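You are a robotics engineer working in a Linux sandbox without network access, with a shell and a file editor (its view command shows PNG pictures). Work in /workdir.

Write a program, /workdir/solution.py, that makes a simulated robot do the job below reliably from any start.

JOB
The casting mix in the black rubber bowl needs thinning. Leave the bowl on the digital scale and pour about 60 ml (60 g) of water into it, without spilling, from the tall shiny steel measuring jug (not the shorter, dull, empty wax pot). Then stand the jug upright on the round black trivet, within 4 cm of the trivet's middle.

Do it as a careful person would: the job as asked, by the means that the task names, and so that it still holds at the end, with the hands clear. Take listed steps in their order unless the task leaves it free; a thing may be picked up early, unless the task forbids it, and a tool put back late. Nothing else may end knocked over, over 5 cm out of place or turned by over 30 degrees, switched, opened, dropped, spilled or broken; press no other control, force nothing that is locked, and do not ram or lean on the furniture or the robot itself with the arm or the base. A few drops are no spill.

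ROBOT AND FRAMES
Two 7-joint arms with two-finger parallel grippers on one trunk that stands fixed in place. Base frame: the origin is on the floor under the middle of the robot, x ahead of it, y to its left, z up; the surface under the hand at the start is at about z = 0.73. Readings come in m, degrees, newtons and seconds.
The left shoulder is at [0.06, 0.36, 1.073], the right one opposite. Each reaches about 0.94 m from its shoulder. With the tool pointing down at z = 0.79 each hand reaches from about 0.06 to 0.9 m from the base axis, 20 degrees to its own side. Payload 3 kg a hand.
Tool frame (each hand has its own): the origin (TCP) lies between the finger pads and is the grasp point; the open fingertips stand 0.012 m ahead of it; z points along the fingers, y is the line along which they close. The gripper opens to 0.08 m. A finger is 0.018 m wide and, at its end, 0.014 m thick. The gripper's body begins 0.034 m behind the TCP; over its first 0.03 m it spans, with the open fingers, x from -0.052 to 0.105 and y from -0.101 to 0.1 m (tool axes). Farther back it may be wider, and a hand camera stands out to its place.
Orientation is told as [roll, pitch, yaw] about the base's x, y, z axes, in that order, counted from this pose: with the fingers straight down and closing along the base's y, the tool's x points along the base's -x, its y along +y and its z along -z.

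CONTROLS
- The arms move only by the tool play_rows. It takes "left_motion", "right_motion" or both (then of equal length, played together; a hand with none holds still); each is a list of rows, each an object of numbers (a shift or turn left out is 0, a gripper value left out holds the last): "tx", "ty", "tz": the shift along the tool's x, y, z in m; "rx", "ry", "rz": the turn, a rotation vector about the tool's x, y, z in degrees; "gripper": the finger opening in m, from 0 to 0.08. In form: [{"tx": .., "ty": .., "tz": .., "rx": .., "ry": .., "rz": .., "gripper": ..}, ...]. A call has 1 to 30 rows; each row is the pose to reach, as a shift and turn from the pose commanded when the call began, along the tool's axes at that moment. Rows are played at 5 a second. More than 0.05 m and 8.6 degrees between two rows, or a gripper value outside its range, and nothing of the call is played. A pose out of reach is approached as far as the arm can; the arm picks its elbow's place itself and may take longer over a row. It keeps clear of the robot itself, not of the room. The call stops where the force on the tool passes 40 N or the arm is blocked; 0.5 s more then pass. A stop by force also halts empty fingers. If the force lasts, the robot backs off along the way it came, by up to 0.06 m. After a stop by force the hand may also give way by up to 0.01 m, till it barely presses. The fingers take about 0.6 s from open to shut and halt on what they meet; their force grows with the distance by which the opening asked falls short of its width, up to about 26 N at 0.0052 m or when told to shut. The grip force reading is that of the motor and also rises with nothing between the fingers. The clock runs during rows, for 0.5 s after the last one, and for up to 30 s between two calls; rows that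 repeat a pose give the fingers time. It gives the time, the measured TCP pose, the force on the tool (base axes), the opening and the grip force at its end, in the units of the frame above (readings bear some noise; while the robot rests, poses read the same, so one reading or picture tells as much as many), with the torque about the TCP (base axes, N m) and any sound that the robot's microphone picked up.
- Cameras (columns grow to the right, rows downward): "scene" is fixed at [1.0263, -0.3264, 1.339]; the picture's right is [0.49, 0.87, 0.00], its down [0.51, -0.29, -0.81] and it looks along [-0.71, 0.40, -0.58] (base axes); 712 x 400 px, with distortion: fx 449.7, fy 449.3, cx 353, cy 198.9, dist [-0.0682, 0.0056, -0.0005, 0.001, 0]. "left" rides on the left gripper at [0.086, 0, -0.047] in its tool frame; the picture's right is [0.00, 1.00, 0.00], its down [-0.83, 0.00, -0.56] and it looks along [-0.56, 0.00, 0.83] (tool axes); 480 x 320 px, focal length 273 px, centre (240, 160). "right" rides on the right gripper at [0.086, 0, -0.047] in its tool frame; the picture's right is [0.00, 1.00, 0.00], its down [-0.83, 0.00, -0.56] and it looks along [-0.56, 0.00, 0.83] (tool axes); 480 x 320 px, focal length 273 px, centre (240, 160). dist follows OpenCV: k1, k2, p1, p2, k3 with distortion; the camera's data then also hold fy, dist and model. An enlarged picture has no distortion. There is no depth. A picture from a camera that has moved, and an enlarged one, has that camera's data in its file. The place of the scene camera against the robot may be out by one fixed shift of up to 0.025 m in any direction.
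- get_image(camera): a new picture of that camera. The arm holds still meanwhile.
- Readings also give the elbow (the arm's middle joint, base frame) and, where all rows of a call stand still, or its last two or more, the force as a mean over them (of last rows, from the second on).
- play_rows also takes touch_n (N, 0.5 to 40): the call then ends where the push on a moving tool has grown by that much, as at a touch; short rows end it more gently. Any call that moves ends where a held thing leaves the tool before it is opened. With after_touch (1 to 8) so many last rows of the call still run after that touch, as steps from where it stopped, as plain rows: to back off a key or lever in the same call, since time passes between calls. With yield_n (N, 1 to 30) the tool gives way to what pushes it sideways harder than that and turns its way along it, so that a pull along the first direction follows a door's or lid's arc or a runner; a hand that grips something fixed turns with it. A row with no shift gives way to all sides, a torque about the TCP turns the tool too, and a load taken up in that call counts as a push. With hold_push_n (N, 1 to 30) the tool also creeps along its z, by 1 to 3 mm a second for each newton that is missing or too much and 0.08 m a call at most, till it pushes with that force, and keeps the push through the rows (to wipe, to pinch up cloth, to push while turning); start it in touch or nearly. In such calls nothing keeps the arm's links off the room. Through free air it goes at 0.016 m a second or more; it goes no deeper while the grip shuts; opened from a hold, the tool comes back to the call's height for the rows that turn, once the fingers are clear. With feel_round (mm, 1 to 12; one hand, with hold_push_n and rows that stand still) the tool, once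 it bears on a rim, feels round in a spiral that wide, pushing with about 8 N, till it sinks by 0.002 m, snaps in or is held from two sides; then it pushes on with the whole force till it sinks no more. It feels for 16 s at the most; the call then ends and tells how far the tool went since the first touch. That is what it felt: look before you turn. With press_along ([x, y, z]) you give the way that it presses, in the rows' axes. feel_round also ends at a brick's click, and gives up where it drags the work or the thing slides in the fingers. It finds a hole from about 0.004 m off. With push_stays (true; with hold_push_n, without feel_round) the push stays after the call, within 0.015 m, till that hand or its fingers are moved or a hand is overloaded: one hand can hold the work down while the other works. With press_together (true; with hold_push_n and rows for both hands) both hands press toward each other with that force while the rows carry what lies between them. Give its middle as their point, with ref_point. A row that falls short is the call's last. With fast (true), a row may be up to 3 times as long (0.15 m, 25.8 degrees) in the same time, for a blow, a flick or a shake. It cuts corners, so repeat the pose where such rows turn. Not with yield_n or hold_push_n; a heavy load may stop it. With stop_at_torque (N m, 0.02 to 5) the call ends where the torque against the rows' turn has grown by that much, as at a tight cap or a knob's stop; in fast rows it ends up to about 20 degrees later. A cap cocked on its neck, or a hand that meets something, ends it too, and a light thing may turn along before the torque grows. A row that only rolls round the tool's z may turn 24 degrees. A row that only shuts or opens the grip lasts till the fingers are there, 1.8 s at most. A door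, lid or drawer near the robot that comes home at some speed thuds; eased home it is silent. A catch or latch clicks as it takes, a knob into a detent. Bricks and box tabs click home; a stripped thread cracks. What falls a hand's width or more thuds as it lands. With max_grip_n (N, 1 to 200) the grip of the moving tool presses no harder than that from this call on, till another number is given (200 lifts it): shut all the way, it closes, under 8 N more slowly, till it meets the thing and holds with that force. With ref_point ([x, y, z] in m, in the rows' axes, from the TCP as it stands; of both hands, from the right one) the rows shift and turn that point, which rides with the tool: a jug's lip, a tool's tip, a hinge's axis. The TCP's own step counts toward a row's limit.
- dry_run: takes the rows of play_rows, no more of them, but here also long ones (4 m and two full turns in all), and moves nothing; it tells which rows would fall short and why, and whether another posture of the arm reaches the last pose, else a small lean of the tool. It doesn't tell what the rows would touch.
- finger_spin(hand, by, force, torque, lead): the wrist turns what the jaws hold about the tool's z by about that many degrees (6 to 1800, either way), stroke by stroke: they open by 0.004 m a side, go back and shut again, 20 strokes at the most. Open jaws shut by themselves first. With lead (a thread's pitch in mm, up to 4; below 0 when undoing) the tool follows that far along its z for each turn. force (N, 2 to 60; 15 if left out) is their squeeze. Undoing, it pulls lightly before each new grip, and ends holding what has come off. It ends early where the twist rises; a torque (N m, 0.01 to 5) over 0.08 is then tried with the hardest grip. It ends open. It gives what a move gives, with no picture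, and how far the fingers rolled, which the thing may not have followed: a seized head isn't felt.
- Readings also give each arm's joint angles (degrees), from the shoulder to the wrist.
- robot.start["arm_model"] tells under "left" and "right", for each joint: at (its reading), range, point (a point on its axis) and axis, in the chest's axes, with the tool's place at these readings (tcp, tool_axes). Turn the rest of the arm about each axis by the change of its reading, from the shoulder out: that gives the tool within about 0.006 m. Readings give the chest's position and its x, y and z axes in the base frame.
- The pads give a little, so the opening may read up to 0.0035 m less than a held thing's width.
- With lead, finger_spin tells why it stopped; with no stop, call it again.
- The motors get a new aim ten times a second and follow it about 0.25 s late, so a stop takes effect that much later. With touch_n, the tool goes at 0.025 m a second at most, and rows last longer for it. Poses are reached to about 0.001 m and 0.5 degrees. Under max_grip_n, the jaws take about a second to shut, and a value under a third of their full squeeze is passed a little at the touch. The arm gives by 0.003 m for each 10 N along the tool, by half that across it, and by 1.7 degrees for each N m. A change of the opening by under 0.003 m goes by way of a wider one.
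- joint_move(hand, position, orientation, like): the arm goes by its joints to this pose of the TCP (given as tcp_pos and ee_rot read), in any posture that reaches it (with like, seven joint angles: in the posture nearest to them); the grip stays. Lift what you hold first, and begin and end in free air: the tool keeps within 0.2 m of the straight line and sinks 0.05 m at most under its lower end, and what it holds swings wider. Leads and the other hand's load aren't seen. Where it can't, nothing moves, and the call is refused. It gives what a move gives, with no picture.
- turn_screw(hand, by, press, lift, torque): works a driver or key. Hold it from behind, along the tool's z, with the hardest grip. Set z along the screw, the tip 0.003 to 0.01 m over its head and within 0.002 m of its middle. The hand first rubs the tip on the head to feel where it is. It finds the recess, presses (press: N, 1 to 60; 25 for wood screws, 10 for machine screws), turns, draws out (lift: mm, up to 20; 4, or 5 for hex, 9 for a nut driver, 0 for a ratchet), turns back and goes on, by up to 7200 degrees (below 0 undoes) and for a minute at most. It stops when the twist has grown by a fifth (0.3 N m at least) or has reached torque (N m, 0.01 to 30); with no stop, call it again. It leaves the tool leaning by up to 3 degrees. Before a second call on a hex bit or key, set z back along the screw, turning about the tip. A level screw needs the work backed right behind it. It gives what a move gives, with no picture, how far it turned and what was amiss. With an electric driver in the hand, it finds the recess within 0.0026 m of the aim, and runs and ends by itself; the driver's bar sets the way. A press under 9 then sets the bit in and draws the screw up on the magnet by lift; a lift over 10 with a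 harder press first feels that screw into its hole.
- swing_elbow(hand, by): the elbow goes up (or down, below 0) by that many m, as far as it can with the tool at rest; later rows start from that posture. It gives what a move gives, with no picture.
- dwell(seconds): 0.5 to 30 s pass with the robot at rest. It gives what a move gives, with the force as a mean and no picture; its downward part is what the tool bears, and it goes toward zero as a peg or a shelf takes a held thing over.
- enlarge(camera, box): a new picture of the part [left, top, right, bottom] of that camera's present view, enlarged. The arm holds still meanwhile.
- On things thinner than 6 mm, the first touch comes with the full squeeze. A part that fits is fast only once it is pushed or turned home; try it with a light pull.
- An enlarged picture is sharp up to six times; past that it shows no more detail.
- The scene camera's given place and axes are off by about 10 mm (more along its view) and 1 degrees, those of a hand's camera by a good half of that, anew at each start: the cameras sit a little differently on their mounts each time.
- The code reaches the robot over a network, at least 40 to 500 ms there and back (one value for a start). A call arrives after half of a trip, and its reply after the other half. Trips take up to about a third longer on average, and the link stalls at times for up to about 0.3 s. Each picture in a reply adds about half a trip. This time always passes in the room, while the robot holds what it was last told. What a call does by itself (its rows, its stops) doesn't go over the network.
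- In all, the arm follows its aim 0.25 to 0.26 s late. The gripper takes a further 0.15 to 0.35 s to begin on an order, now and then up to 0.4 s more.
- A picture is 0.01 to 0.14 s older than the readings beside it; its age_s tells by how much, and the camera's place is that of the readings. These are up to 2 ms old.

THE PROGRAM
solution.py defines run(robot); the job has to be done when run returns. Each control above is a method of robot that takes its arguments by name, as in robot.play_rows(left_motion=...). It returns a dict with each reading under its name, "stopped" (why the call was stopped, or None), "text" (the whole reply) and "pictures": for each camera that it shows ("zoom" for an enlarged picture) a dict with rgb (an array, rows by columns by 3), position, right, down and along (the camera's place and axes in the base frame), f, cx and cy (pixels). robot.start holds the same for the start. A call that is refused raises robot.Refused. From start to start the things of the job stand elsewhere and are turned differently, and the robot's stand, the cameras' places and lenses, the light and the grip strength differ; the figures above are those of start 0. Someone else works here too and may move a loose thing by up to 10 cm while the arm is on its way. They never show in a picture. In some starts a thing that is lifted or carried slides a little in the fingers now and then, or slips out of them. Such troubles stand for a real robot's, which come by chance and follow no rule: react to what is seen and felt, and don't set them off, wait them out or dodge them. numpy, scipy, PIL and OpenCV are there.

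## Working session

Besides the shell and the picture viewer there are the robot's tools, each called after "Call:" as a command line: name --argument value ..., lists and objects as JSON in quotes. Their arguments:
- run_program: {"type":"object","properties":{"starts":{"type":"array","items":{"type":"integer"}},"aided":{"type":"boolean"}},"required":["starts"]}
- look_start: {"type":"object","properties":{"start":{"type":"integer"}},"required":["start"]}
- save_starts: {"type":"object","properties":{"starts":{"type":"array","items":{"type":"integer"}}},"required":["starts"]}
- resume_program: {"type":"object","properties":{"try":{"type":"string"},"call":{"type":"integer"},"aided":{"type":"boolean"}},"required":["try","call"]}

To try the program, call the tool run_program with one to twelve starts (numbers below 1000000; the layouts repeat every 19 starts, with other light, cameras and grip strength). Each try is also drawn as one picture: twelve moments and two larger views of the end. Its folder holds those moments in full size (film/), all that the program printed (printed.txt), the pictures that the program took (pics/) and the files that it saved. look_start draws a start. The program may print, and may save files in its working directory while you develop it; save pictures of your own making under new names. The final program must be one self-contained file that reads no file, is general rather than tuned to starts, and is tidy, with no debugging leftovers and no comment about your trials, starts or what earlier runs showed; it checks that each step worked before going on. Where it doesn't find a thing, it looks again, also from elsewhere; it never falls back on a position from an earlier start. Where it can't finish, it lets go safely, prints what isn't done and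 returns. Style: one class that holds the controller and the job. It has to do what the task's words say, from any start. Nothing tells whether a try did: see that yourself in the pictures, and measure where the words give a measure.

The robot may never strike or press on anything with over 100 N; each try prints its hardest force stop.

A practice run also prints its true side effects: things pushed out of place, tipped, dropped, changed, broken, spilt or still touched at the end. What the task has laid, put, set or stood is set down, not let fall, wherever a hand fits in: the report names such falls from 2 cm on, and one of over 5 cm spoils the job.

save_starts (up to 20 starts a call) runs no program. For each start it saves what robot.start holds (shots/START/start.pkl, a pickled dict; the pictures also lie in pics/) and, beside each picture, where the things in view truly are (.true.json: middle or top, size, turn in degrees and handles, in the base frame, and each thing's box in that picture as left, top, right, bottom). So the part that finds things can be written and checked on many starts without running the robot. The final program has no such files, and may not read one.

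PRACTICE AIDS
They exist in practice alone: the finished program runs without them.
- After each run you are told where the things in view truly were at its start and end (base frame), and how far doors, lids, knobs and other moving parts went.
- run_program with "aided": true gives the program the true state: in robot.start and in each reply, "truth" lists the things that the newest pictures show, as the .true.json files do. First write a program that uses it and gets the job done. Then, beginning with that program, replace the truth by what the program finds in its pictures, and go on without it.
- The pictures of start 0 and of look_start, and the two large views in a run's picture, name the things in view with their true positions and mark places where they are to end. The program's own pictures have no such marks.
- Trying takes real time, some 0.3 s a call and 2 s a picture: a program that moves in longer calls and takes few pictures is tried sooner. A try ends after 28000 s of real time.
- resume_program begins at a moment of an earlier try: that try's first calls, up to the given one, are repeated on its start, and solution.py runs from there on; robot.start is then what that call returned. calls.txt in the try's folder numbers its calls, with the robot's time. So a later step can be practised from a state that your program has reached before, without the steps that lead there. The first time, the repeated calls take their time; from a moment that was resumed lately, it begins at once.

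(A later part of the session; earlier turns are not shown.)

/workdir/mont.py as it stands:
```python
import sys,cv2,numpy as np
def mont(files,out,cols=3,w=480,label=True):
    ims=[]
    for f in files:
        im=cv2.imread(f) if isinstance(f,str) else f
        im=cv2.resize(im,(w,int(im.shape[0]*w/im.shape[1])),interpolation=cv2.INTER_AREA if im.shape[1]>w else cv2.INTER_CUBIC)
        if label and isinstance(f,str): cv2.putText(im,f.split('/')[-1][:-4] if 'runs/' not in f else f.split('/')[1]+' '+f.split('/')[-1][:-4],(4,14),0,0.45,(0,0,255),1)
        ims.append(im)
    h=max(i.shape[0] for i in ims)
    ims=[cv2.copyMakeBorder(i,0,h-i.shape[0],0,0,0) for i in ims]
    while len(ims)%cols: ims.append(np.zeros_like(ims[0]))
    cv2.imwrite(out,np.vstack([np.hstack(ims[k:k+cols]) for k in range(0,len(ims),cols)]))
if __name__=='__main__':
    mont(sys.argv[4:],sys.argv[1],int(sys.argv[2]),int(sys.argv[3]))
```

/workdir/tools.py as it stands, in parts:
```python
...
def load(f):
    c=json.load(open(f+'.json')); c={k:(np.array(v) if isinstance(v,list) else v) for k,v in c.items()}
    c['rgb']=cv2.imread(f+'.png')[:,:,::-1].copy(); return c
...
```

```bash
cd /workdir; head -24 runs/004_start0/printed.txt | cut -c1-900; P=runs/004_start0/pics; python3 mont.py v/a.png 6 240 $(ls $P/*zoom.png);  python3 mont.py v/b.png 3 480 $(ls $P/*right.png $P/*left.png | grep -v /000_)
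```

```text
at 11.8 [0.527, 0.014, 0.799] -178.0 0 [0.73, 0.868] F [0.03, 0.09, 0.05] T [-0.02, 0.02, 0.0] w 0.075 0.0 [0.4732, 0.0119, 0.8399] [-0.2, -0.1, 91.9] {} None
shut 16.1 [0.525, 0.014, 0.799] -178.0 0 [0.73, 0.869] F [2.03, -0.45, 0.02] T [0.08, 0.2, -0.04] w 0.0476 25.6 [0.4735, 0.0122, 0.8401] [0.1, 0.0, 91.8] {} None
lift24 24.5 [0.524, 0.014, 0.823] -178.0 1 [0.753, 0.893] F [-0.05, -0.13, -8.54] T [-0.01, 0.56, 0.01] w 0.0476 25.5 [0.4722, 0.0124, 0.8638] [0.1, 0.0, 91.9] {} None
{'stopped': None, 'text': 'right hand would fall short: row 4 (row 4: the arm is stretched; short by 0.02 m and 2.0 degrees; no clear posture reaches the last pose from here; it does with the tool turned by [17.0, 12.0, -21.0] degrees about the base axes)', 'right hand would fall short': 'row 4 (row 4: the arm is stretched; short by 0.02 m and 2.0 degrees; no clear posture reaches the last pose from here; it does with the tool turned by [17.0, 12.0, -21.0] degrees about the base axes)', 'truth': [{'name': 'steel measuring jug', 'centre': [0.524, 0.014, 0.823], 'size': [0.155, 0.107, 0.138], 'yaw': -178.0, 'tilt': 1, 'foot_top_z': [0.753, 0.893], 'handles': [[0.449, 0.012, 0.833]]}, {'name': 'rubber mixing bowl', 'centre': [0.628, -0.154, 0.803], 'size': [0.132, 0.132, 0.088], 'yaw': 92.0, 'tilt': 0, 'foot_top_z': [0.759, 0.846]}, {'name': 'trivet', 'top': [0.337, 0.019, 0.744], 'size': [
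pre 30.9 [0.534, -0.018, 0.837] 125.0 1 [0.767, 0.907] F [0.05, -0.26, -8.57] T [0.49, 0.33, -0.02] w 0.0476 26.0 [0.5038, 0.0241, 0.8778] [-0.1, -0.2, 34.9] {} None
20 35.7 [0.539, -0.029, 0.868] 125.0 19 [0.777, 0.959] F [-0.1, -0.09, -8.48] T [0.29, 0.23, 0.01] w 0.0474 25.7 [0.5194, -0.0004, 0.9244] [20.0, 0.0, 34.9] {} None
40 40.6 [0.554, -0.048, 0.9] 125.0 38 [0.797, 1.002] F [0.12, 0.02, -8.49] T [0.1, 0.07, 0.03] w 0.0471 24.0 [0.5452, -0.0361, 0.9638] [39.9, 0.0, 35.0] {} None
42.0 47.3 [0.556, -0.051, 0.9] 125.0 39 [0.797, 1.003] F [0.02, -0.05, -8.57] T [0.09, 0.05, -0.02] w 0.0471 23.8 [0.5484, -0.0408, 0.9647] [41.9, 0.0, 35.0] {} None
43.0 52.1 [0.556, -0.051, 0.901] 125.0 40 [0.798, 1.004] F [0.01, -0.07, -8.48] T [0.07, 0.07, 0.02] w 0.0471 24.4 [0.5492, -0.042, 0.9663] [42.9, -0.1, 35.0] {} None
44.0 57.0 [0.555, -0.051, 0.904] 125.0 41 [0.801, 1.008] F [0.08, 0.06, -8.27] T [0.04, 0.04, -0.02] w 0.0471 24.8 [0.5497, -0.0419, 0.9693] [44.0, 0.2, 35.0] {} None
45.0 62.1 [0.556, -0.051, 0.906] 125.0 42 [0.802, 1.009] F [0.07, 0.11, -8.62] T [0.06, 0.04, 0.0] w 0.0471 24.0 [0.5511, -0.0436, 0.971] [45.0, 0.0, 35.0] {} None
46.0 66.9 [0.556, -0.051, 0.907] 125.0 44 [0.804, 1.011] F [-0.09, -0.06, -8.58] T [0.03, 0.01, 0.03] w 0.0471 24.4 [0.552, -0.0445, 0.973] [46.1, -0.1, 35.0] {} None
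47.0 72.3 [0.556, -0.052, 0.909] 125.0 44 [0.805, 1.013] F [-0.15, -0.03, -8.64] T [0.05, -0.02, 0.0] w 0.0471 24.4 [0.5517, -0.0454, 0.9746] [46.7, 0.1, 35.0] {} None
48.0 77.3 [0.556, -0.052, 0.911] 125.0 45 [0.807, 1.015] F [-0.26, 0.2, -8.32] T [0.03, 0.03, -0.01] w 0.0471 24.5 [0.5529, -0.0475, 0.977] [48.0, 0.1, 34.9] {} None
49.0 82.2 [0.556, -0.053, 0.913] 125.0 46 [0.809, 1.017] F [0.14, 0.02, -8.34] T [0.01, 0.0, 0.01] w 0.047 24.3 [0.5537, -0.0489, 0.9793] [49.0, 0.1, 35.0] {} None
50.0 87.1 [0.557, -0.052, 0.915] 125.0 47 [0.811, 1.019] F [-0.11, 0.05, -8.56] T [0.02, -0.02, 0.05] w 0.047 24.0 [0.5549, -0.0497, 0.9809] [50.1, 0.1, 35.0] {} None
51.0 92.5 [0.556, -0.053, 0.917] 125.0 48 [0.813, 1.021] F [-0.08, 0.07, -8.71] T [0.02, 0.01, -0.02] w 0.047 24.6 [0.5548, -0.0504, 0.9828] [50.8, -0.1, 35.0] {} None
52.0 97.3 [0.558, -0.053, 0.918] 125.0 49 [0.814, 1.022] F [0.02, -0.01, -8.36] T [-0.02, 0.01, -0.02] w 0.047 24.3 [0.5569, -0.0516, 0.9843] [52.0, 0.0, 35.0] {} None
{'name': 'rubber mixing bowl', 'centre': [0.628, -0.154, 0.803], 'size': [0.132, 0.132, 0.088], 'yaw': 92.0, 'tilt': 0, 'foot_top_z': [0.759, 0.846]}
40 101.6 [0.554, -0.049, 0.9] 125.0 37 [0.798, 1.002] F [-0.04, 0.22, -8.41] T [0.1, 0.07, -0.01] w 0.047 24.0 [0.5459, -0.0364, 0.9642] [40.2, 0.0, 34.9] {} None
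post 111.9 [0.534, -0.02, 0.839] 125.0 3 [0.766, 0.912] F [0.16, -0.17, -8.31] T [0.47, 0.32, -0.02] w 0.047 24.2 [0.504, 0.0234, 0.8787] [-0.1, -0.1, 35.1] {} None
over 121.9 [0.323, 0.018, 0.833] -178.0 3 [0.761, 0.906] F [0.27, -0.05, -8.2] T [-0.04, 0.59, 0.0] w 0.047 24.6 [0.27, 0.0165, 0.8732] [0.0, 0.0, 92.1] {} None
STOP stopped in row 9 (right hand): the force on the tool changed by as much as was asked; the commanded pose now lies on the row's line, as far along as the tool got
short by 0.011
```

View /workdir/v/a.png

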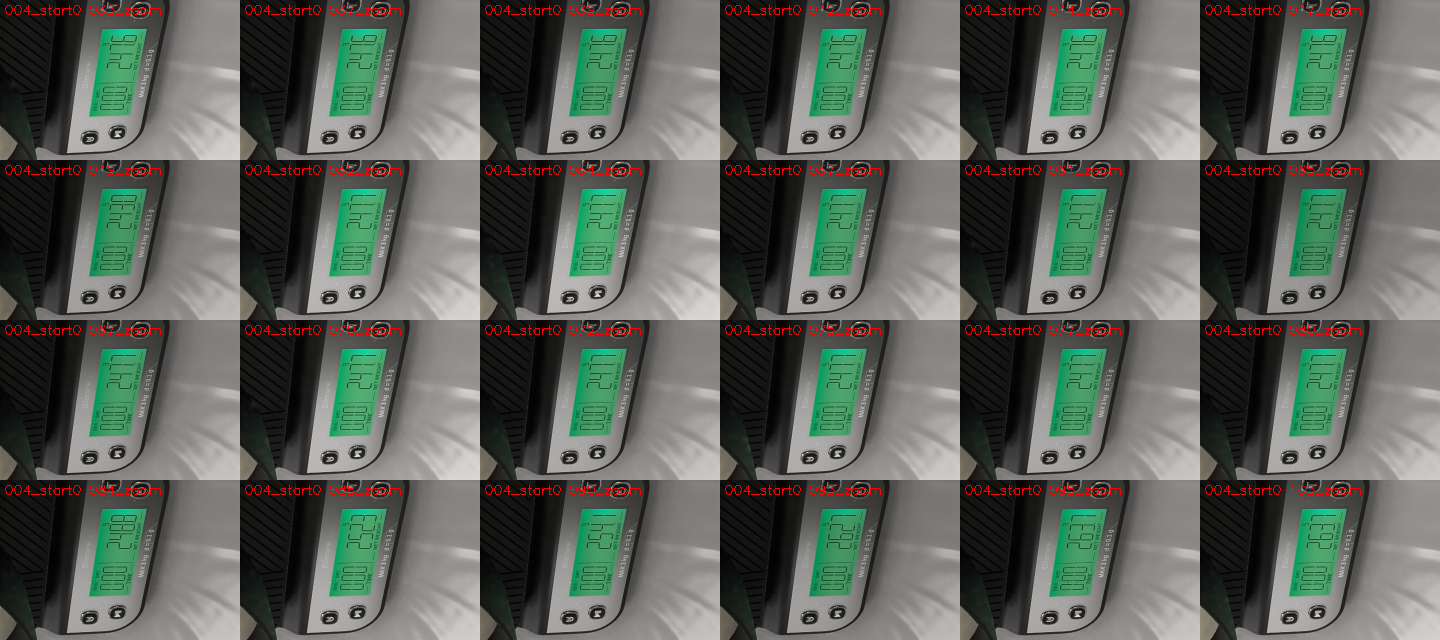

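View /workdir/v/b.png

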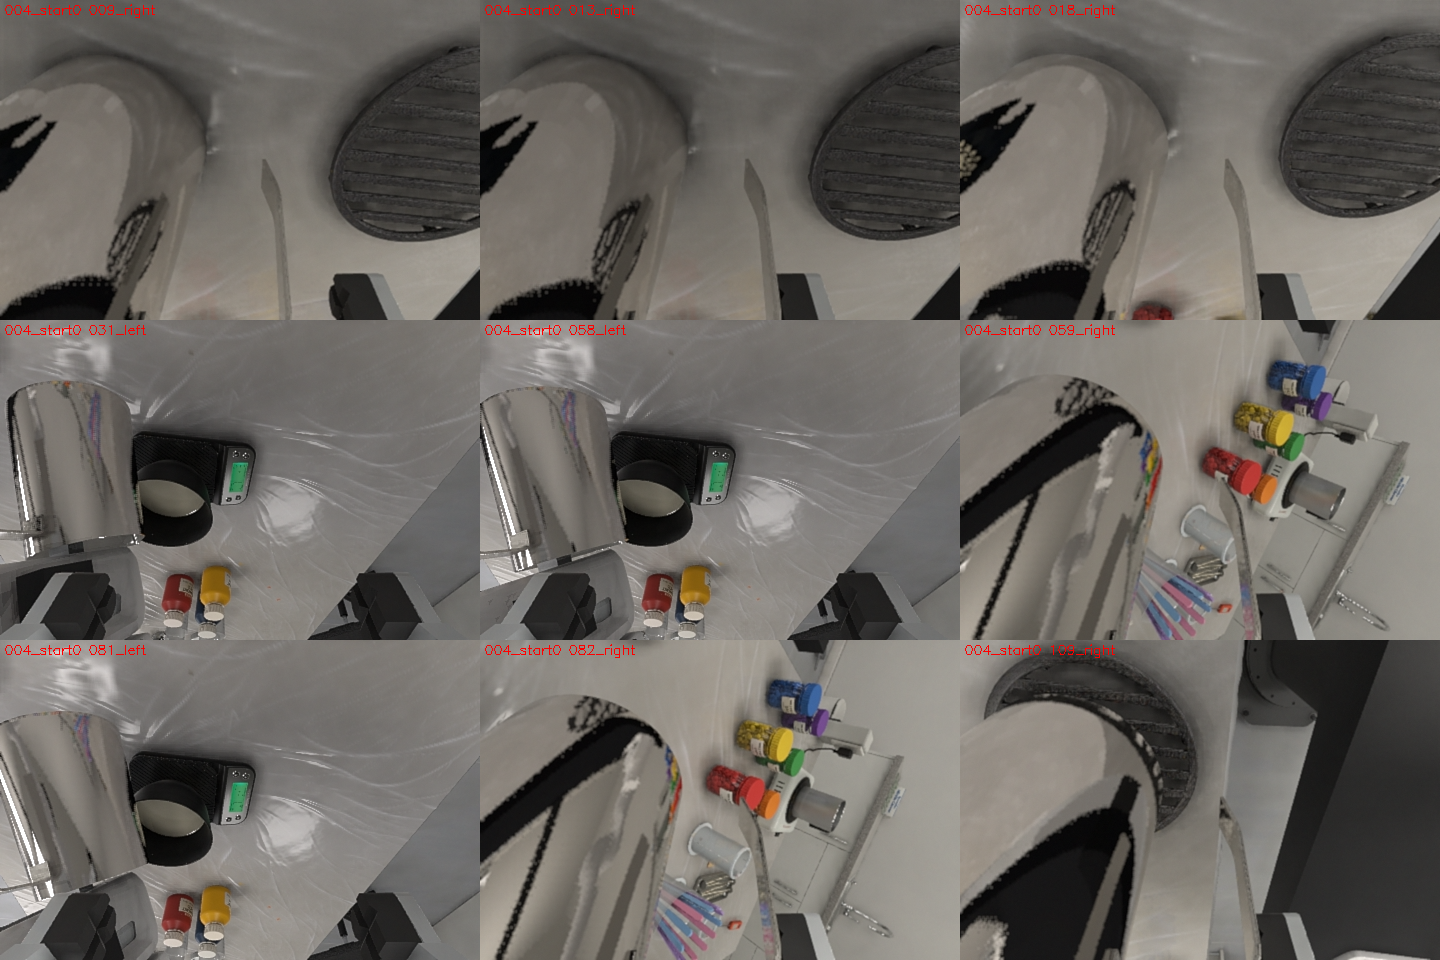

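```bash
cd /workdir; cat > aided.py <<'EOF'
import numpy as np, cv2, pickle, json, time
from scipy.spatial.transform import Rotation as Rot
R0=np.diag([-1.,1.,-1.]); UP=np.array([0,0,1.])
def eul(e): return Rot.from_euler('xyz',e,degrees=True).as_matrix()
def unit(a): a=np.radians(a); return np.array([np.cos(a),np.sin(a),0])
def azim(v): return np.degrees(np.arctan2(v[1],v[0]))
def wrap(a): return (a+180)%360-180
CAM=np.array([0.086,0,-0.047])
def proj(c,P):
    d=np.asarray(P,float)-c['position']; z=d@c['along']; x=d@c['right']/z; y=d@c['down']/z
    return np.stack([c['cx']+c['f']*x,c['cy']+c['f']*y],-1)
def look(target,az,el,dist):
    e=np.array([0,el-55.67,az]); Q=eul(e)@R0
    along=Q@[-0.564,0,0.8258]
    return np.r_[np.array(target)-dist*along-Q@CAM,e]
SH={'left':np.array([0.06,0.36,1.073]),'right':np.array([0.06,-0.36,1.073])}
WIN={'left':(-209,119),'right':(-119,209)}
class A:
    def __init__(s,robot):
        s.r=robot; s.last=robot.start; s.T={}; s.log=[]; s.held=None; s.rel=None; s.n=0
        s.cmd={h:s.meas(h) for h in SH}; s.note(robot.start,'start')
    def meas(s,h,near=0):
        q=np.r_[s.last[h+'_tcp_pos'],s.last[h+'_ee_rot']].astype(float); q[5]=near+wrap(q[5]-near); return q
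    def note(s,rep,tag):
        s.n+=1
        if 'left_tcp_pos' in rep: s.last=rep
        for x in rep.get('truth',[]):
            n=x['name']; o=s.T.get(n)
            if n in ('steel measuring jug','rubber mixing bowl','trivet','digital scale'):
                x['p']=np.array(x.get('centre',x.get('top')))
                if o is not None and np.linalg.norm((o['p']-x['p'])[:2])>0.006 and not (s.held and 'jug' in n):
                    print('MOVED',n,o['p'],x['p'],o['yaw'],x['yaw'],'at',tag,s.last['time'],{h:s.last[h+'_tcp_pos'] for h in SH})
                s.T[n]=x
        if s.held and 'left_tcp_pos' in rep:
            q=s.meas(s.held); j=s.T['steel measuring jug']; rel=np.r_[(eul(q[3:])@R0).T@(j['p']-q[:3])*1000,j['tilt']-abs(q[3])]
            if s.rel is None or np.abs(rel-s.rel)[:3].max()>2.5: print(' rel',tag,rep['time'],rel.round(0),rep[s.held+'_gripper_width'],rep[s.held+'_wrist_torque'],round(q[3])); s.rel=rel
        if rep.get('stopped') and 'as much as' not in rep['stopped']: print('STOP',tag,rep['stopped'])
        if 'sound' in rep.get('text',''): print('SOUND',tag,[l for l in rep['text'].split('\n') if 'sound' in l])
        return rep
    def rows(s,h,qs,grip=None):
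        q0=s.cmd[h]; Q0=eul(q0[3:])@R0; out=[]
        for q in qs:
            t=Q0.T@(q[:3]-q0[:3]); r=Rot.from_matrix(Q0.T@eul(q[3:])@R0).as_rotvec(degrees=True)
            d=dict(zip(('tx','ty','tz','rx','ry','rz'),map(float,[*t,*r])))
            if grip is not None: d['gripper']=grip
            out.append(d)
        return out
    def play(s,paths,tag,grip=None,**k):
        n=max(map(len,paths.values())); paths={h:list(p)+[p[-1]]*(n-len(p)) for h,p in paths.items()}
        for i in range(0,n,30):
            rep=s.note(s.r.play_rows(**{h+'_motion':s.rows(h,p[i:i+30],grip) for h,p in paths.items()},**k),tag)
            for h,p in paths.items():
                q=p[i:i+30][-1]; m=s.meas(h,q[5]); bad=np.linalg.norm(m[:3]-q[:3])>0.005 or np.abs(m-q)[3:].max()>2
                if bad and not rep['stopped']: print('SHORT',tag,h,(m-q).round(3))
                s.cmd[h]=m if bad or rep['stopped'] else q
            if rep['stopped']: break
        return rep
    def line(s,a,b,step,ang):
        n=int(max(1,np.ceil(np.linalg.norm((b-a)[:3])/step),np.ceil(np.linalg.norm((b-a)[3:])/ang)))
        return [a+(b-a)*k/n for k in range(1,n+1)]
    def go(s,h,q,tag,step=0.04,ang=7,**k): return s.play({h:s.line(s.cmd[h],np.array(q,float),step,ang)},tag,**k)
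    def ok(s,h,qs):
        full=[];a=s.cmd[h]
        for q in qs: full+=s.line(a,q,2,100); a=q
        rep=s.r.dry_run(**{h+'_motion':s.rows(h,full)}); s.why=rep['text']
        return 'fall short' not in rep['text']
    def keep(s,tag,rep,name):
        c=dict(rep['pictures'][name]); c['tag']=tag; c['truth']={k:dict(v) for k,v in s.T.items()}; c['tcp']={h:s.meas(h) for h in SH}; c['time']=s.last['time']
        c['png']=cv2.imencode('.png',c['rgb'])[1]; s.log.append({k:v for k,v in c.items() if k!='rgb'}); return c
    def pic(s,cam,tag): return s.keep(tag+':'+cam,s.note(s.r.get_image(camera=cam),tag),cam)
    def zoom(s,cam,u,hw,tag):
        u=np.clip(u,[hw,hw/1.5],[480-hw,320-hw/1.5]); return s.keep(tag+':'+cam,s.note(s.r.enlarge(camera=cam,box=[int(u[0]-hw),int(u[1]-hw/1.5),int(u[0]+hw),int(u[1]+hw/1.5)]),tag),'zoom')
    def jug(s):
        j=s.T['steel measuring jug']; return np.r_[j['centre'][:2],0.73]-0.0125*unit(j['yaw']),j['yaw']+180
    def tool(s,base,phi,th,side):
        return np.r_[base+eul([0,th,phi])@[-0.067,0,0.111],side*th,0,phi+90*side]
    def tipped(s,bowl,phi,th,side):
        back=np.interp(th,[0,20,40,50],[0.088,0.055,0.025,0.02]); hi=np.interp(th,[0,20,40,50,70],[0.06,0.06,0.055,0.048,0.035])
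        return s.tool(bowl-back*unit(phi)+hi*UP-eul([0,th,phi])@[0.0645,0,0.138],phi,th,side)
    def unwrap(s,h,base,phi,side):
        q=s.tool(base,phi,0,side); az=azim(q[:3]-SH[h]); mid=sum(WIN[h])/2
        d=wrap(q[5]-az-mid); return phi+(az+mid+d-q[5]),164-abs(d)
    def pick(s,h,base,phi,side):
        g=s.tool(base,phi,0,side); s.go(h,g+[0,0,0.13,0,0,0],'hover',grip=0.064); s.pic(h,'hover')
        b2,p2=s.jug()
        if np.linalg.norm(b2-base)>0.004: return False
        s.go(h,g+[0,0,0.05,0,0,0],'down1',step=0.02); s.pic(h,'low')
        if np.linalg.norm(s.jug()[0]-base)>0.004: return False
        s.go(h,g,'down',step=0.01,touch_n=4)
        s.held=h; s.rel=None
        rep=s.play({h:[s.cmd[h]]*3},'shut',grip=0.0); print('grip',rep[h+'_gripper_width'],rep[h+'_grasp_force'],rep[h+'_contact_force'])
        s.go(h,g+[0,0,0.03,0,0,0],'lift',step=0.006); rep=s.note(s.r.dwell(seconds=10),'weigh'); print('weight',rep[h+'_mean force'],rep[h+'_wrist_torque']); s.pic(h,'held')
        return True
    def carry(s,h,a,b,side,tag,step=0.012,ang=5):
        qs=[s.tool(x[:3],x[5],0,side) for x in s.line(np.r_[a[0],0,0,a[1]],np.r_[b[0],0,0,b[1]],step,ang)]
        return s.play({h:qs},tag)
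    def put(s,h):
        rep=s.go(h,s.cmd[h]-[0,0,0.04,0,0,0],'put',step=0.004,touch_n=6); print('put at',rep[h+'_tcp_pos'][2],rep[h+'_contact_force'])
        s.play({h:[s.cmd[h]]*3},'open',grip=0.064); s.go(h,s.cmd[h]+[0,0,0.13,0,0,0],'up',step=0.02); s.held=None; s.pic(h,'after')
    def run(s):
        P,O='right','left'; park={h:look([0.55,0.3*g,0.8],0,70,0.45) for h,g in (('left',1.3),('right',-1.3))}
        s.play({h:s.line(s.cmd[h],look([0.542,0.17*g,0.868],0,85,0.484),0.04,7) for h,g in (('left',1),('right',-1))},'survey')
        s.pic('left','survey'); s.pic('right','survey'); s.pic('scene','survey')
        s.go(O,park[O],'park')
        for attempt in range(4):
            base,phi=s.jug(); az=azim(base-SH[P]); rim=base+0.138*UP
            for d,el in ((-45,72),(45,72)):
                for e in (el,60,50):
                    q=look(rim,az+d,e,0.27)
                    if s.ok(P,[q]): break
                s.go(P,q,'view'); s.pic(P,'view'); s.zoom(P,np.array([240,160]),135,'viewz')
            base,phi=s.jug(); bowl=np.r_[s.T['rubber mixing bowl']['centre'][:2],0.846]
            ph,m=s.unwrap(P,base,phi,1); g=s.tool(base,ph,0,1); plan=None
            for d in (-70,-55,-85):
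                pp=azim(bowl-SH[P])+d
                if m>10 and s.ok(P,[g+[0,0,0.13,0,0,0],g,g+[0,0,0.15,0,0,0]]+[s.tipped(bowl,pp,t,1) for t in (0,30,50,70)]): plan=pp; break
                print('no',d,round(m),s.why[:150])
            if plan is not None:
                if s.pick(P,base,ph,1): break
                continue
            want=azim(base-SH[P])
            opts=[]
            for h in SH:
                for side in (1,-1):
                    ph,m=s.unwrap(h,base,phi,side); p2,m2=s.unwrap(h,base,want,side)
                    if min(m,m2)>10 and np.linalg.norm((s.tool(base,ph,0,side)[:3]-SH[h])[:2])<0.75: opts.append((abs(p2-ph),h,side,ph,p2))
            _,h,side,ph,p2=min(opts); print('relay',h,side,ph,p2)
            if h!=P: s.go(P,park[P],'park')
            if s.pick(h,base,ph,side):
                s.carry(h,(base+0.03*UP,ph),(base+0.03*UP,p2),side,'turn'); s.put(h)
            if h!=P: s.go(h,park[h],'park')
        pp=plan; pre=bowl-0.175*unit(pp); pre[2]=0.765
        hi=0.155*UP
        s.carry(P,(base+0.03*UP,ph),(base+hi,ph),1,'raise'); s.carry(P,(base+hi,ph),(np.r_[pre[:2],0.73]+hi,pp),1,'carry'); s.carry(P,(np.r_[pre[:2],0.73]+hi,pp),(pre,pp),1,'lower')
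        D=bowl+[0.099,0.003,-0.096]
        for az,el,dist in ((-80,50,0.45),(-75,48,0.5),(-70,45,0.55),(-65,45,0.6),(-60,45,0.65)):
            q=look(D,az,el,dist)
            if s.ok(O,[q]): break
        print('observer',az,el,dist)
        s.go(O,q,'observe'); c=s.pic(O,'obs'); u=proj(c,D); s.zoom(O,u,40,'disp')
        bowl=np.r_[s.T['rubber mixing bowl']['centre'][:2],0.846]
        s.go(P,s.tipped(bowl,pp,0,1),'pre',step=0.01); s.play({P:[s.tipped(bowl,pp,t,1) for t in np.arange(1.5,45.1,1.5)]},'tilt')
        s.pic(O,'obs45'); s.pic(P,'held45'); th=45
        for t in (48,50,52,53,54,55):
            s.play({P:[s.tipped(bowl,pp,x,1) for x in np.arange(th+0.25,t+0.01,0.25)]},'pour'); th=t; s.note(s.r.dwell(seconds=2),'wait'); s.zoom(O,u,40,'disp%d'%t)
        s.play({P:[s.tipped(bowl,pp,x,1) for x in np.linspace(th,0,29)[1:]]},'untilt'); s.zoom(O,u,40,'dispend')
        s.go(P,s.tool(pre,pp,0,1),'back',step=0.01)
        rep=s.note(s.r.dwell(seconds=10),'weigh'); print('weight',rep[P+'_mean force'],rep[P+'_wrist_torque']); s.pic(P,'held2')
        tr=np.r_[s.T['trivet']['p'][:2],0.744]
        s.go(O,look([0.45,0.1,0.8],-60,60,0.55),'obs2'); s.pic(O,'triv')
        s.go(O,park[O],'park')
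        a=np.r_[pre[:2],0.885]; s.carry(P,(pre,pp),(a,pp),1,'raise'); p2=azim(tr-SH[P])-90
        for k in range(3):
            tr=np.r_[s.T['trivet']['p'][:2],0.744]; b=np.r_[tr[:2],0.885]
            s.carry(P,(a,pp),(b,p2),1,'totrivet'); s.pic(P,'overhigh'); pp=p2
            s.carry(P,(b,p2),(tr+0.03*UP,p2),1,'lower2'); s.pic(P,'over'); a=tr+0.03*UP
            if np.linalg.norm(s.T['trivet']['p'][:2]-tr[:2])<0.005: break
        s.put(P)
        print('END jug-trivet',(s.jug()[0]-s.T['trivet']['p'])[:2].round(3))
def run(robot):
    a=A(robot)
    try: a.run()
    finally: pickle.dump(a.log,open('log.pkl','wb'))
EOF
cp aided.py solution.py
```

```text
(no output)
```

Call:
run_program --starts '[1,4]' --aided true

```text
start 1: the program ran to its end; ended at 127 s after 71 calls; force stops 0; side effects: none; picture: runs/005_start1/film.png
truly, at the start (base frame, m): steel measuring jug middle [0.668, 0.07, 0.799], turned -81.0 degrees; rubber mixing bowl middle [0.628, -0.104, 0.803], turned 92.0 degrees; trivet top [0.32, -0.163, 0.744], turned 146.0 degrees; stirring stick middle [0.683, 0.218, 0.804], turned -52.0 degrees; stirring stick middle [0.695, 0.21, 0.804], turned -22.0 degrees; stirring stick middle [0.678, 0.231, 0.804], turned -81.0 degrees; stirring stick middle [0.708, 0.207, 0.804], turned 7.0 degrees; stirring stick middle [0.679, 0.245, 0.804], turned -110.0 degrees; stirring stick middle [0.722, 0.212, 0.804], turned 37.0 degrees; stirring stick middle [0.688, 0.257, 0.804], turned -142.0 degrees; stirring stick middle [0.731, 0.225, 0.804], turned 69.0 degrees; stirring stick middle [0.701, 0.262, 0.804], turned -172.0 degrees; red jar lid middle [0.515, 0.33, 0.812], turned 70.0 degrees; stirring stick middle [0.732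, 0.24, 0.804], turned 99.0 degrees; stirring stick middle [0.715, 0.261, 0.804], turned 159.0 degrees; stirring stick middle [0.726, 0.253, 0.804], turned 130.0 degrees
truly, at the end (base frame, m): steel measuring jug middle [0.313, -0.153, 0.813], turned 127.0 degrees; rubber mixing bowl middle [0.628, -0.104, 0.803], turned 92.0 degrees; trivet top [0.32, -0.163, 0.744], turned 146.0 degrees; trivet middle [0.32, -0.163, 0.737], turned 146.0 degrees; yellow jar lid middle [0.42, 0.365, 0.812], turned 65.0 degrees; orange jar lid middle [0.525, 0.42, 0.812], turned 82.0 degrees; green jar lid middle [0.43, 0.455, 0.812], turned 90.0 degrees; red jar lid middle [0.515, 0.33, 0.812], turned 70.0 degrees; blue jar lid middle [0.32, 0.41, 0.812], turned 75.0 degrees; purple jar lid middle [0.33, 0.5, 0.812], turned 80.0 degrees; wax pellet jar middle [0.42, 0.365, 0.773], turned 65.0 degrees; wax pellet jar middle [0.525, 0.42, 0.773], turned 82.0 degrees; wax pellet jar middle [0.43, 0.455, 0.773], turned 90.0 degrees; wax pellet jar middle [0.515, 0.33, 0.773], turned 70.0 degrees; wax pouring pot middle [0.507, 0.65, 0.848], turned 55.0 degrees; ribbed scale mat middle [0.626, -0.104, 0.758], turned 92.0 degrees
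truly, parts that move: tare button slides from 0 (shut) to 1 (open) mm: -0 at the start, -0 to -0 on the way, -0 at the end; power button slides from 0 (shut) to 1 (open) mm: -0 at the start, -0 to -0 on the way, -0 at the end; unit button slides from 0 (shut) to 1 (open) mm: -0 at the start, -0 to -0 on the way, -0 at the end; timer button slides from 0 (shut) to 1 (open) mm: -0 at the start, -0 to -0 on the way, -0 at the end
 rel shut 20.7 [  0. -51.  42.   1.] 0.0474 [-0.27, -0.13, 0.01] 0
grip 0.0474 26.0 [0.9, 0.6, -0.1]
weight [-0.01, 0.0, -8.47] [-0.54, -0.11, 0.02]
observer -80 50 0.45
weight [0.02, -0.03, -7.8] [0.41, 0.34, -0.01]
put at 0.8557 [-1.1, -0.6, -4.1]
 rel open 124.4 [ -0. -54.  43.  -0.] 0.0637 [0.01, 0.03, 0.0] 0
 rel up 126.4 [ -1. -55. 173.  -0.] 0.0637 [-0.01, 0.04, -0.03] 0
END jug-trivet [0.001 0.   ]

start 4: the program crashed; ended at 98 s after 63 calls; force stops 0; side effects: none; picture: runs/005_start4/film.png
truly, at the start (base frame, m): steel measuring jug middle [0.675, 0.131, 0.799], turned -8.0 degrees; rubber mixing bowl middle [0.628, -0.054, 0.803], turned 92.0 degrees; trivet top [0.401, -0.129, 0.744], turned -53.0 degrees; stirring stick middle [0.683, 0.268, 0.804], turned -52.0 degrees; stirring stick middle [0.678, 0.281, 0.804], turned -81.0 degrees; red pigment cap middle [0.645, -0.415, 0.825], turned 125.0 degrees; stirring stick middle [0.695, 0.26, 0.804], turned -22.0 degrees; stirring stick middle [0.679, 0.295, 0.804], turned -110.0 degrees; stirring stick middle [0.708, 0.257, 0.804], turned 7.0 degrees; stirring stick middle [0.688, 0.307, 0.804], turned -142.0 degrees; yellow pigment cap middle [0.73, -0.365, 0.825], turned 100.0 degrees; red jar lid middle [0.515, 0.38, 0.812], turned 70.0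 degrees; stirring stick middle [0.722, 0.262, 0.804], turned 37.0 degrees; stirring stick middle [0.701, 0.312, 0.804], turned -172.0 degrees; stirring stick middle [0.731, 0.275, 0.804], turned 69.0 degrees; stirring stick middle [0.715, 0.311, 0.804], turned 159.0 degrees
truly, at the end (base frame, m): steel measuring jug middle [0.479, 0.08, 0.799], turned 138.0 degrees; rubber mixing bowl middle [0.628, -0.054, 0.803], turned 92.0 degrees; trivet top [0.401, -0.129, 0.744], turned -53.0 degrees; ribbed scale mat middle [0.626, -0.055, 0.758], turned 92.0 degrees; stirring stick middle [0.708, 0.257, 0.804], turned 6.0 degrees; stirring stick middle [0.695, 0.26, 0.804], turned -22.0 degrees; digital scale middle [0.655, -0.053, 0.743], turned 92.0 degrees; trivet middle [0.401, -0.129, 0.737], turned -53.0 degrees; stirring stick middle [0.722, 0.262, 0.804], turned 37.0 degrees; stirring stick middle [0.683, 0.268, 0.804], turned -52.0 degrees; stirring stick middle [0.731, 0.275, 0.804], turned 69.0 degrees; stirring stick middle [0.678, 0.281, 0.804], turned -81.0 degrees; stirring stick middle [0.732, 0.29, 0.804], turned 99.0 degrees; stirring stick middle [0.679, 0.295, 0.804], turned -110.0 degrees; stirring stick middle [0.726, 0.303, 0.804], turned 130.0 degrees; stirring stick middle [0.688, 0.307, 0.804], turned -142.0 degrees
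truly, parts that move: tare button slides from 0 (shut) to 1 (open) mm: -0 at the start, -0 to -0 on the way, -0 at the end; power button slides from 0 (shut) to 1 (open) mm: -0 at the start, -0 to -0 on the way, -0 at the end; pail handle turns from 122 (shut) to 0 (open) degrees: 122 at the start, 122 to 122 on the way, 122 at the end
no -70 -15 every row is in reach
no -55 -15 every row is in reach
no -85 -15 every row is in reach
relay left -1 172.00000000000003 39.2714957243424
 rel shut 25.2 [-0. 52. 41.  1.] 0.0472 [-0.03, -0.09, -0.02] 0
grip 0.0472 40.5 [-3.9, 0.8, 0.1]
weight [-0.03, 0.02, -8.44] [-0.12, -0.6, 0.02]
 rel turn 43.0 [-1. 28. 78. -0.] 0.0045 [-0.12, 0.08, 0.05] 0
STOP turn stopped in row 24 (left hand): the held thing left the tool; the commanded pose is now the measured one
put at 0.8765 [-0.5, 1.1, -1.0]
 rel up 48.0 [  1.  28. 207.  -0.] 0.0637 [-0.02, 0.02, -0.01] 0
 rel shut 68.7 [  0. -52.  59.   3.] 0.042 [-0.6, 0.26, 0.01] 1
grip 0.042 35.4 [-1.7, -3.3, 7.6]
 rel lift 70.1 [  0. -29.  70.  -1.] 0.0048 [-0.37, 0.16, -0.02] 1
STOP lift stopped in row 3 (right hand): the held thing left the tool; the commanded pose is now the measured one
weight [-0.03, 0.07, 0.64] [-0.44, 0.1, -0.03]
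 rel carry 88.7 [  1. -15.  80.  11.] 0.0058 [0.1, 0.14, 0.04] 0
 rel lower 91.3 [  1. -27.  76.   1.] 0.005 [0.14, 0.07, 0.02] 0
observer -80 50 0.45
 rel pre 95.8 [  1. -25.  78.   3.] 0.0051 [0.16, 0.1, 0.03] 0
 rel tilt 97.8 [  2. -22. 100.  -9.] 0.0 [0.05, 0.03, 0.01] 9
STOP tilt stopped in row 8 (right hand): the held thing left the tool; the commanded pose is now the measured one
Traceback (most recent call last):
  File "solution.py", line 162, in run
    try: a.run()
         ~~~~~^^
  File "solution.py", line 145, in run
    s.play({P:[s.tipped(bowl,pp,x,1) for x in np.arange(th+0.25,t+0.01,0.25)]},'pour'); th=t; s.note(s.r.dwell(seconds=2),'wait'); s.zoom(O,u,40,'disp%d'%t)
    ~~~~~~^^^^^^^^^^^^^^^^^^^^^^^^^^^^^^^^^^^^^^^^^^^^^^^^^^^^^^^^^^^^^^^^^^^^^^^^^^^^
  File "solution.py", line 51, in play
    rep=s.note(s.r.play_rows(**{h+'_motion':s.rows(h,p[i:i+30],grip) for h,p in paths.items()},**k),tag)
               ~~~~~~~~~~~~~^^^^^^^^^^^^^^^^^^^^^^^^^^^^^^^^^^^^^^^^^^^^^^^^^^^^^^^^^^^^^^^^^^^^^^^
Refused: row 1 steps farther than a row can; nothing moved
```

```bash
cd /workdir; for d in runs/00[5-9]*; do echo == $d; cut -c1-260 $d/printed.txt; ls $d; done
```

```text
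== runs/005_start1
 rel shut 20.7 [  0. -51.  42.   1.] 0.0474 [-0.27, -0.13, 0.01] 0
grip 0.0474 26.0 [0.9, 0.6, -0.1]
weight [-0.01, 0.0, -8.47] [-0.54, -0.11, 0.02]
observer -80 50 0.45
weight [0.02, -0.03, -7.8] [0.41, 0.34, -0.01]
put at 0.8557 [-1.1, -0.6, -4.1]
 rel open 124.4 [ -0. -54.  43.  -0.] 0.0637 [0.01, 0.03, 0.0] 0
 rel up 126.4 [ -1. -55. 173.  -0.] 0.0637 [-0.01, 0.04, -0.03] 0
END jug-trivet [0.001 0.   ]
calls.txt
film
film.png
log.pkl
pics
printed.txt
solution.py
== runs/005_start4
no -70 -15 every row is in reach
no -55 -15 every row is in reach
no -85 -15 every row is in reach
relay left -1 172.00000000000003 39.2714957243424
 rel shut 25.2 [-0. 52. 41.  1.] 0.0472 [-0.03, -0.09, -0.02] 0
grip 0.0472 40.5 [-3.9, 0.8, 0.1]
weight [-0.03, 0.02, -8.44] [-0.12, -0.6, 0.02]
 rel turn 43.0 [-1. 28. 78. -0.] 0.0045 [-0.12, 0.08, 0.05] 0
STOP turn stopped in row 24 (left hand): the held thing left the tool; the commanded pose is now the measured one
put at 0.8765 [-0.5, 1.1, -1.0]
 rel up 48.0 [  1.  28. 207.  -0.] 0.0637 [-0.02, 0.02, -0.01] 0
 rel shut 68.7 [  0. -52.  59.   3.] 0.042 [-0.6, 0.26, 0.01] 1
grip 0.042 35.4 [-1.7, -3.3, 7.6]
 rel lift 70.1 [  0. -29.  70.  -1.] 0.0048 [-0.37, 0.16, -0.02] 1
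STOP lift stopped in row 3 (right hand): the held thing left the tool; the commanded pose is now the measured one
weight [-0.03, 0.07, 0.64] [-0.44, 0.1, -0.03]
 rel carry 88.7 [  1. -15.  80.  11.] 0.0058 [0.1, 0.14, 0.04] 0
 rel lower 91.3 [  1. -27.  76.   1.] 0.005 [0.14, 0.07, 0.02] 0
observer -80 50 0.45
 rel pre 95.8 [  1. -25.  78.   3.] 0.0051 [0.16, 0.1, 0.03] 0
 rel tilt 97.8 [  2. -22. 100.  -9.] 0.0 [0.05, 0.03, 0.01] 9
STOP tilt stopped in row 8 (right hand): the held thing left the tool; the commanded pose is now the measured one
Traceback (most recent call last):
  File "solution.py", line 162, in run
    try: a.run()
         ~~~~~^^
  File "solution.py", line 145, in run
    s.play({P:[s.tipped(bowl,pp,x,1) for x in np.arange(th+0.25,t+0.01,0.25)]},'pour'); th=t; s.note(s.r.dwell(seconds=2),'wait'); s.zoom(O,u,40,'disp%d'%t)
    ~~~~~~^^^^^^^^^^^^^^^^^^^^^^^^^^^^^^^^^^^^^^^^^^^^^^^^^^^^^^^^^^^^^^^^^^^^^^^^^^^^
  File "solution.py", line 51, in play
    rep=s.note(s.r.play_rows(**{h+'_motion':s.rows(h,p[i:i+30],grip) for h,p in paths.items()},**k),tag)
               ~~~~~~~~~~~~~^^^^^^^^^^^^^^^^^^^^^^^^^^^^^^^^^^^^^^^^^^^^^^^^^^^^^^^^^^^^^^^^^^^^^^^
Refused: row 1 steps farther than a row can; nothing moved
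calls.txt
film
film.png
log.pkl
pics
printed.txt
solution.py
```

```bash
cd /workdir; cat runs/005_start4/calls.txt | tr '\n' ';' | cut -c1-1500; python3 -c "
import pickle,cv2,numpy as np
from mont import mont
L=pickle.load(open('runs/005_start4/log.pkl','rb'))
ims=[]
for c in L:
    j=c['truth']['steel measuring jug']; print(c['tag'],c['time'],j['centre'],j['yaw'],j['tilt'],c['tcp'][c['tag'].split(':')[1].replace('scene','left')].round(3))
    im=cv2.imdecode(c['png'],1)[:,:,::-1].copy(); cv2.putText(im,c['tag'],(4,20),0,0.7,(0,0,255),2); ims.append(im)
mont(ims[:20],'v/a.png',4,360)
"
```

```text
1 1.7 s play_rows;2 1.8 s get_image;3 1.9 s get_image;4 2.1 s get_image;5 4.9 s play_rows;6 5.0 s dry_run;7 5.1 s dry_run;8 7.7 s play_rows;9 7.8 s get_image;10 7.9 s enlarge;11 8.0 s dry_run;12 8.1 s dry_run;13 11.3 s play_rows;14 11.4 s get_image;15 11.5 s enlarge;16 14.9 s play_rows;17 18.7 s play_rows;18 18.8 s get_image;19 20.9 s play_rows;20 21.0 s get_image;21 23.7 s play_rows;22 25.2 s play_rows;23 27.0 s play_rows;24 37.6 s dwell;25 37.7 s get_image;26 43.0 s play_rows;27 44.1 s play_rows;28 46.0 s play_rows;29 48.0 s play_rows;30 48.1 s get_image;31 50.7 s play_rows;32 50.8 s dry_run;33 50.9 s dry_run;34 55.0 s play_rows;35 55.1 s get_image;36 55.2 s enlarge;37 55.4 s dry_run;38 55.4 s dry_run;39 59.4 s play_rows;40 59.5 s get_image;41 59.6 s enlarge;42 59.7 s dry_run;43 62.6 s play_rows;44 62.7 s get_image;45 64.1 s play_rows;46 64.2 s get_image;47 66.6 s play_rows;48 68.7 s play_rows;49 70.1 s play_rows;50 80.7 s dwell;51 80.8 s get_image;52 83.6 s play_rows;53 88.7 s play_rows;54 91.3 s play_rows;55 91.4 s dry_run;56 94.3 s play_rows;57 94.4 s get_image;58 94.6 s enlarge;59 95.8 s play_rows;60 97.8 s play_rows;61 97.9 s get_image;62 98.0 s get_image;
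survey:left 1.7 [0.675, 0.131, 0.799] -8.0 0 [ 0.552  0.168  1.266  0.2   29.3    0.2  ]
survey:right 1.7 [0.675, 0.131, 0.799] -8.0 0 [ 0.554 -0.172  1.266  0.    29.1    0.   ]
survey:scene 1.7 [0.675, 0.131, 0.799] -8.0 0 [ 0.552  0.168  1.266  0.2   29.3    0.2  ]
view:right 7.7 [0.675, 0.131, 0.799] -8.0 0 [ 0.607  0.137  1.05  -0.3    4.4   -6.   ]
viewz:right 7.7 [0.675, 0.131, 0.799] -8.0 0 [ 0.607  0.137  1.05  -0.3    4.4   -6.   ]
view:right 11.3 [0.675, 0.131, 0.799] -8.0 0 [6.570e-01 8.000e-02 1.048e+00 2.000e-01 4.300e+00 8.440e+01]
viewz:right 11.3 [0.675, 0.131, 0.799] -8.0 0 [6.570e-01 8.000e-02 1.048e+00 2.000e-01 4.300e+00 8.440e+01]
hover:left 18.7 [0.675, 0.131, 0.799] -8.0 0 [ 0.728  0.124  0.97   0.    -0.1   81.9  ]
low:left 20.9 [0.675, 0.131, 0.799] -8.0 0 [ 0.729  0.124  0.893  0.    -0.1   81.9  ]
held:left 37.6 [0.678, 0.129, 0.829] -8.0 1 [ 0.729  0.122  0.87  -0.3   -0.1   81.9  ]
after:left 48.0 [0.647, 0.094, 0.799] -112.0 0 [  0.635   0.067   1.006   0.4    -0.1   -24.7  ]
view:right 55.0 [0.647, 0.094, 0.799] -112.0 0 [ 0.597  0.115  1.049  0.2    4.6   -6.8  ]
viewz:right 55.0 [0.647, 0.094, 0.799] -112.0 0 [ 0.597  0.115  1.049  0.2    4.6   -6.8  ]
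view:right 59.4 [0.647, 0.094, 0.799] -112.0 0 [6.430e-01 5.600e-02 1.049e+00 4.000e-01 4.200e+00 8.340e+01]
viewz:right 59.4 [0.647, 0.094, 0.799] -112.0 0 [6.430e-01 5.600e-02 1.049e+00 4.000e-01 4.200e+00 8.340e+01]
hover:right 62.6 [0.647, 0.094, 0.799] -112.0 0 [ 6.240e-01  4.600e-02  9.700e-01 -1.000e-01 -2.000e-01  1.582e+02]
low:right 64.1 [0.647, 0.094, 0.799] -112.0 0 [ 6.230e-01  4.400e-02  8.880e-01  0.000e+00 -2.000e-01  1.581e+02]
held:right 80.7 [0.636, 0.072, 0.799] -112.0 0 [6.250e-01 4.600e-02 8.700e-01 9.000e-01 2.000e-01 1.579e+02]
obs:left 94.3 [0.469, 0.089, 0.8] 140.0 1 [  0.694   0.144   1.058   0.4    -5.1   -80.4  ]
disp:left 94.3 [0.469, 0.089, 0.8] 140.0 1 [  0.694   0.144   1.058   0.4    -5.1   -80.4  ]
obs45:left 97.8 [0.479, 0.08, 0.799] 138.0 0 [  0.694   0.145   1.058   0.5    -5.2   -80.1  ]
held45:right 97.8 [0.479, 0.08, 0.799] 138.0 0 [ 0.474  0.085  0.902  8.6   -0.9   48.3  ]
```

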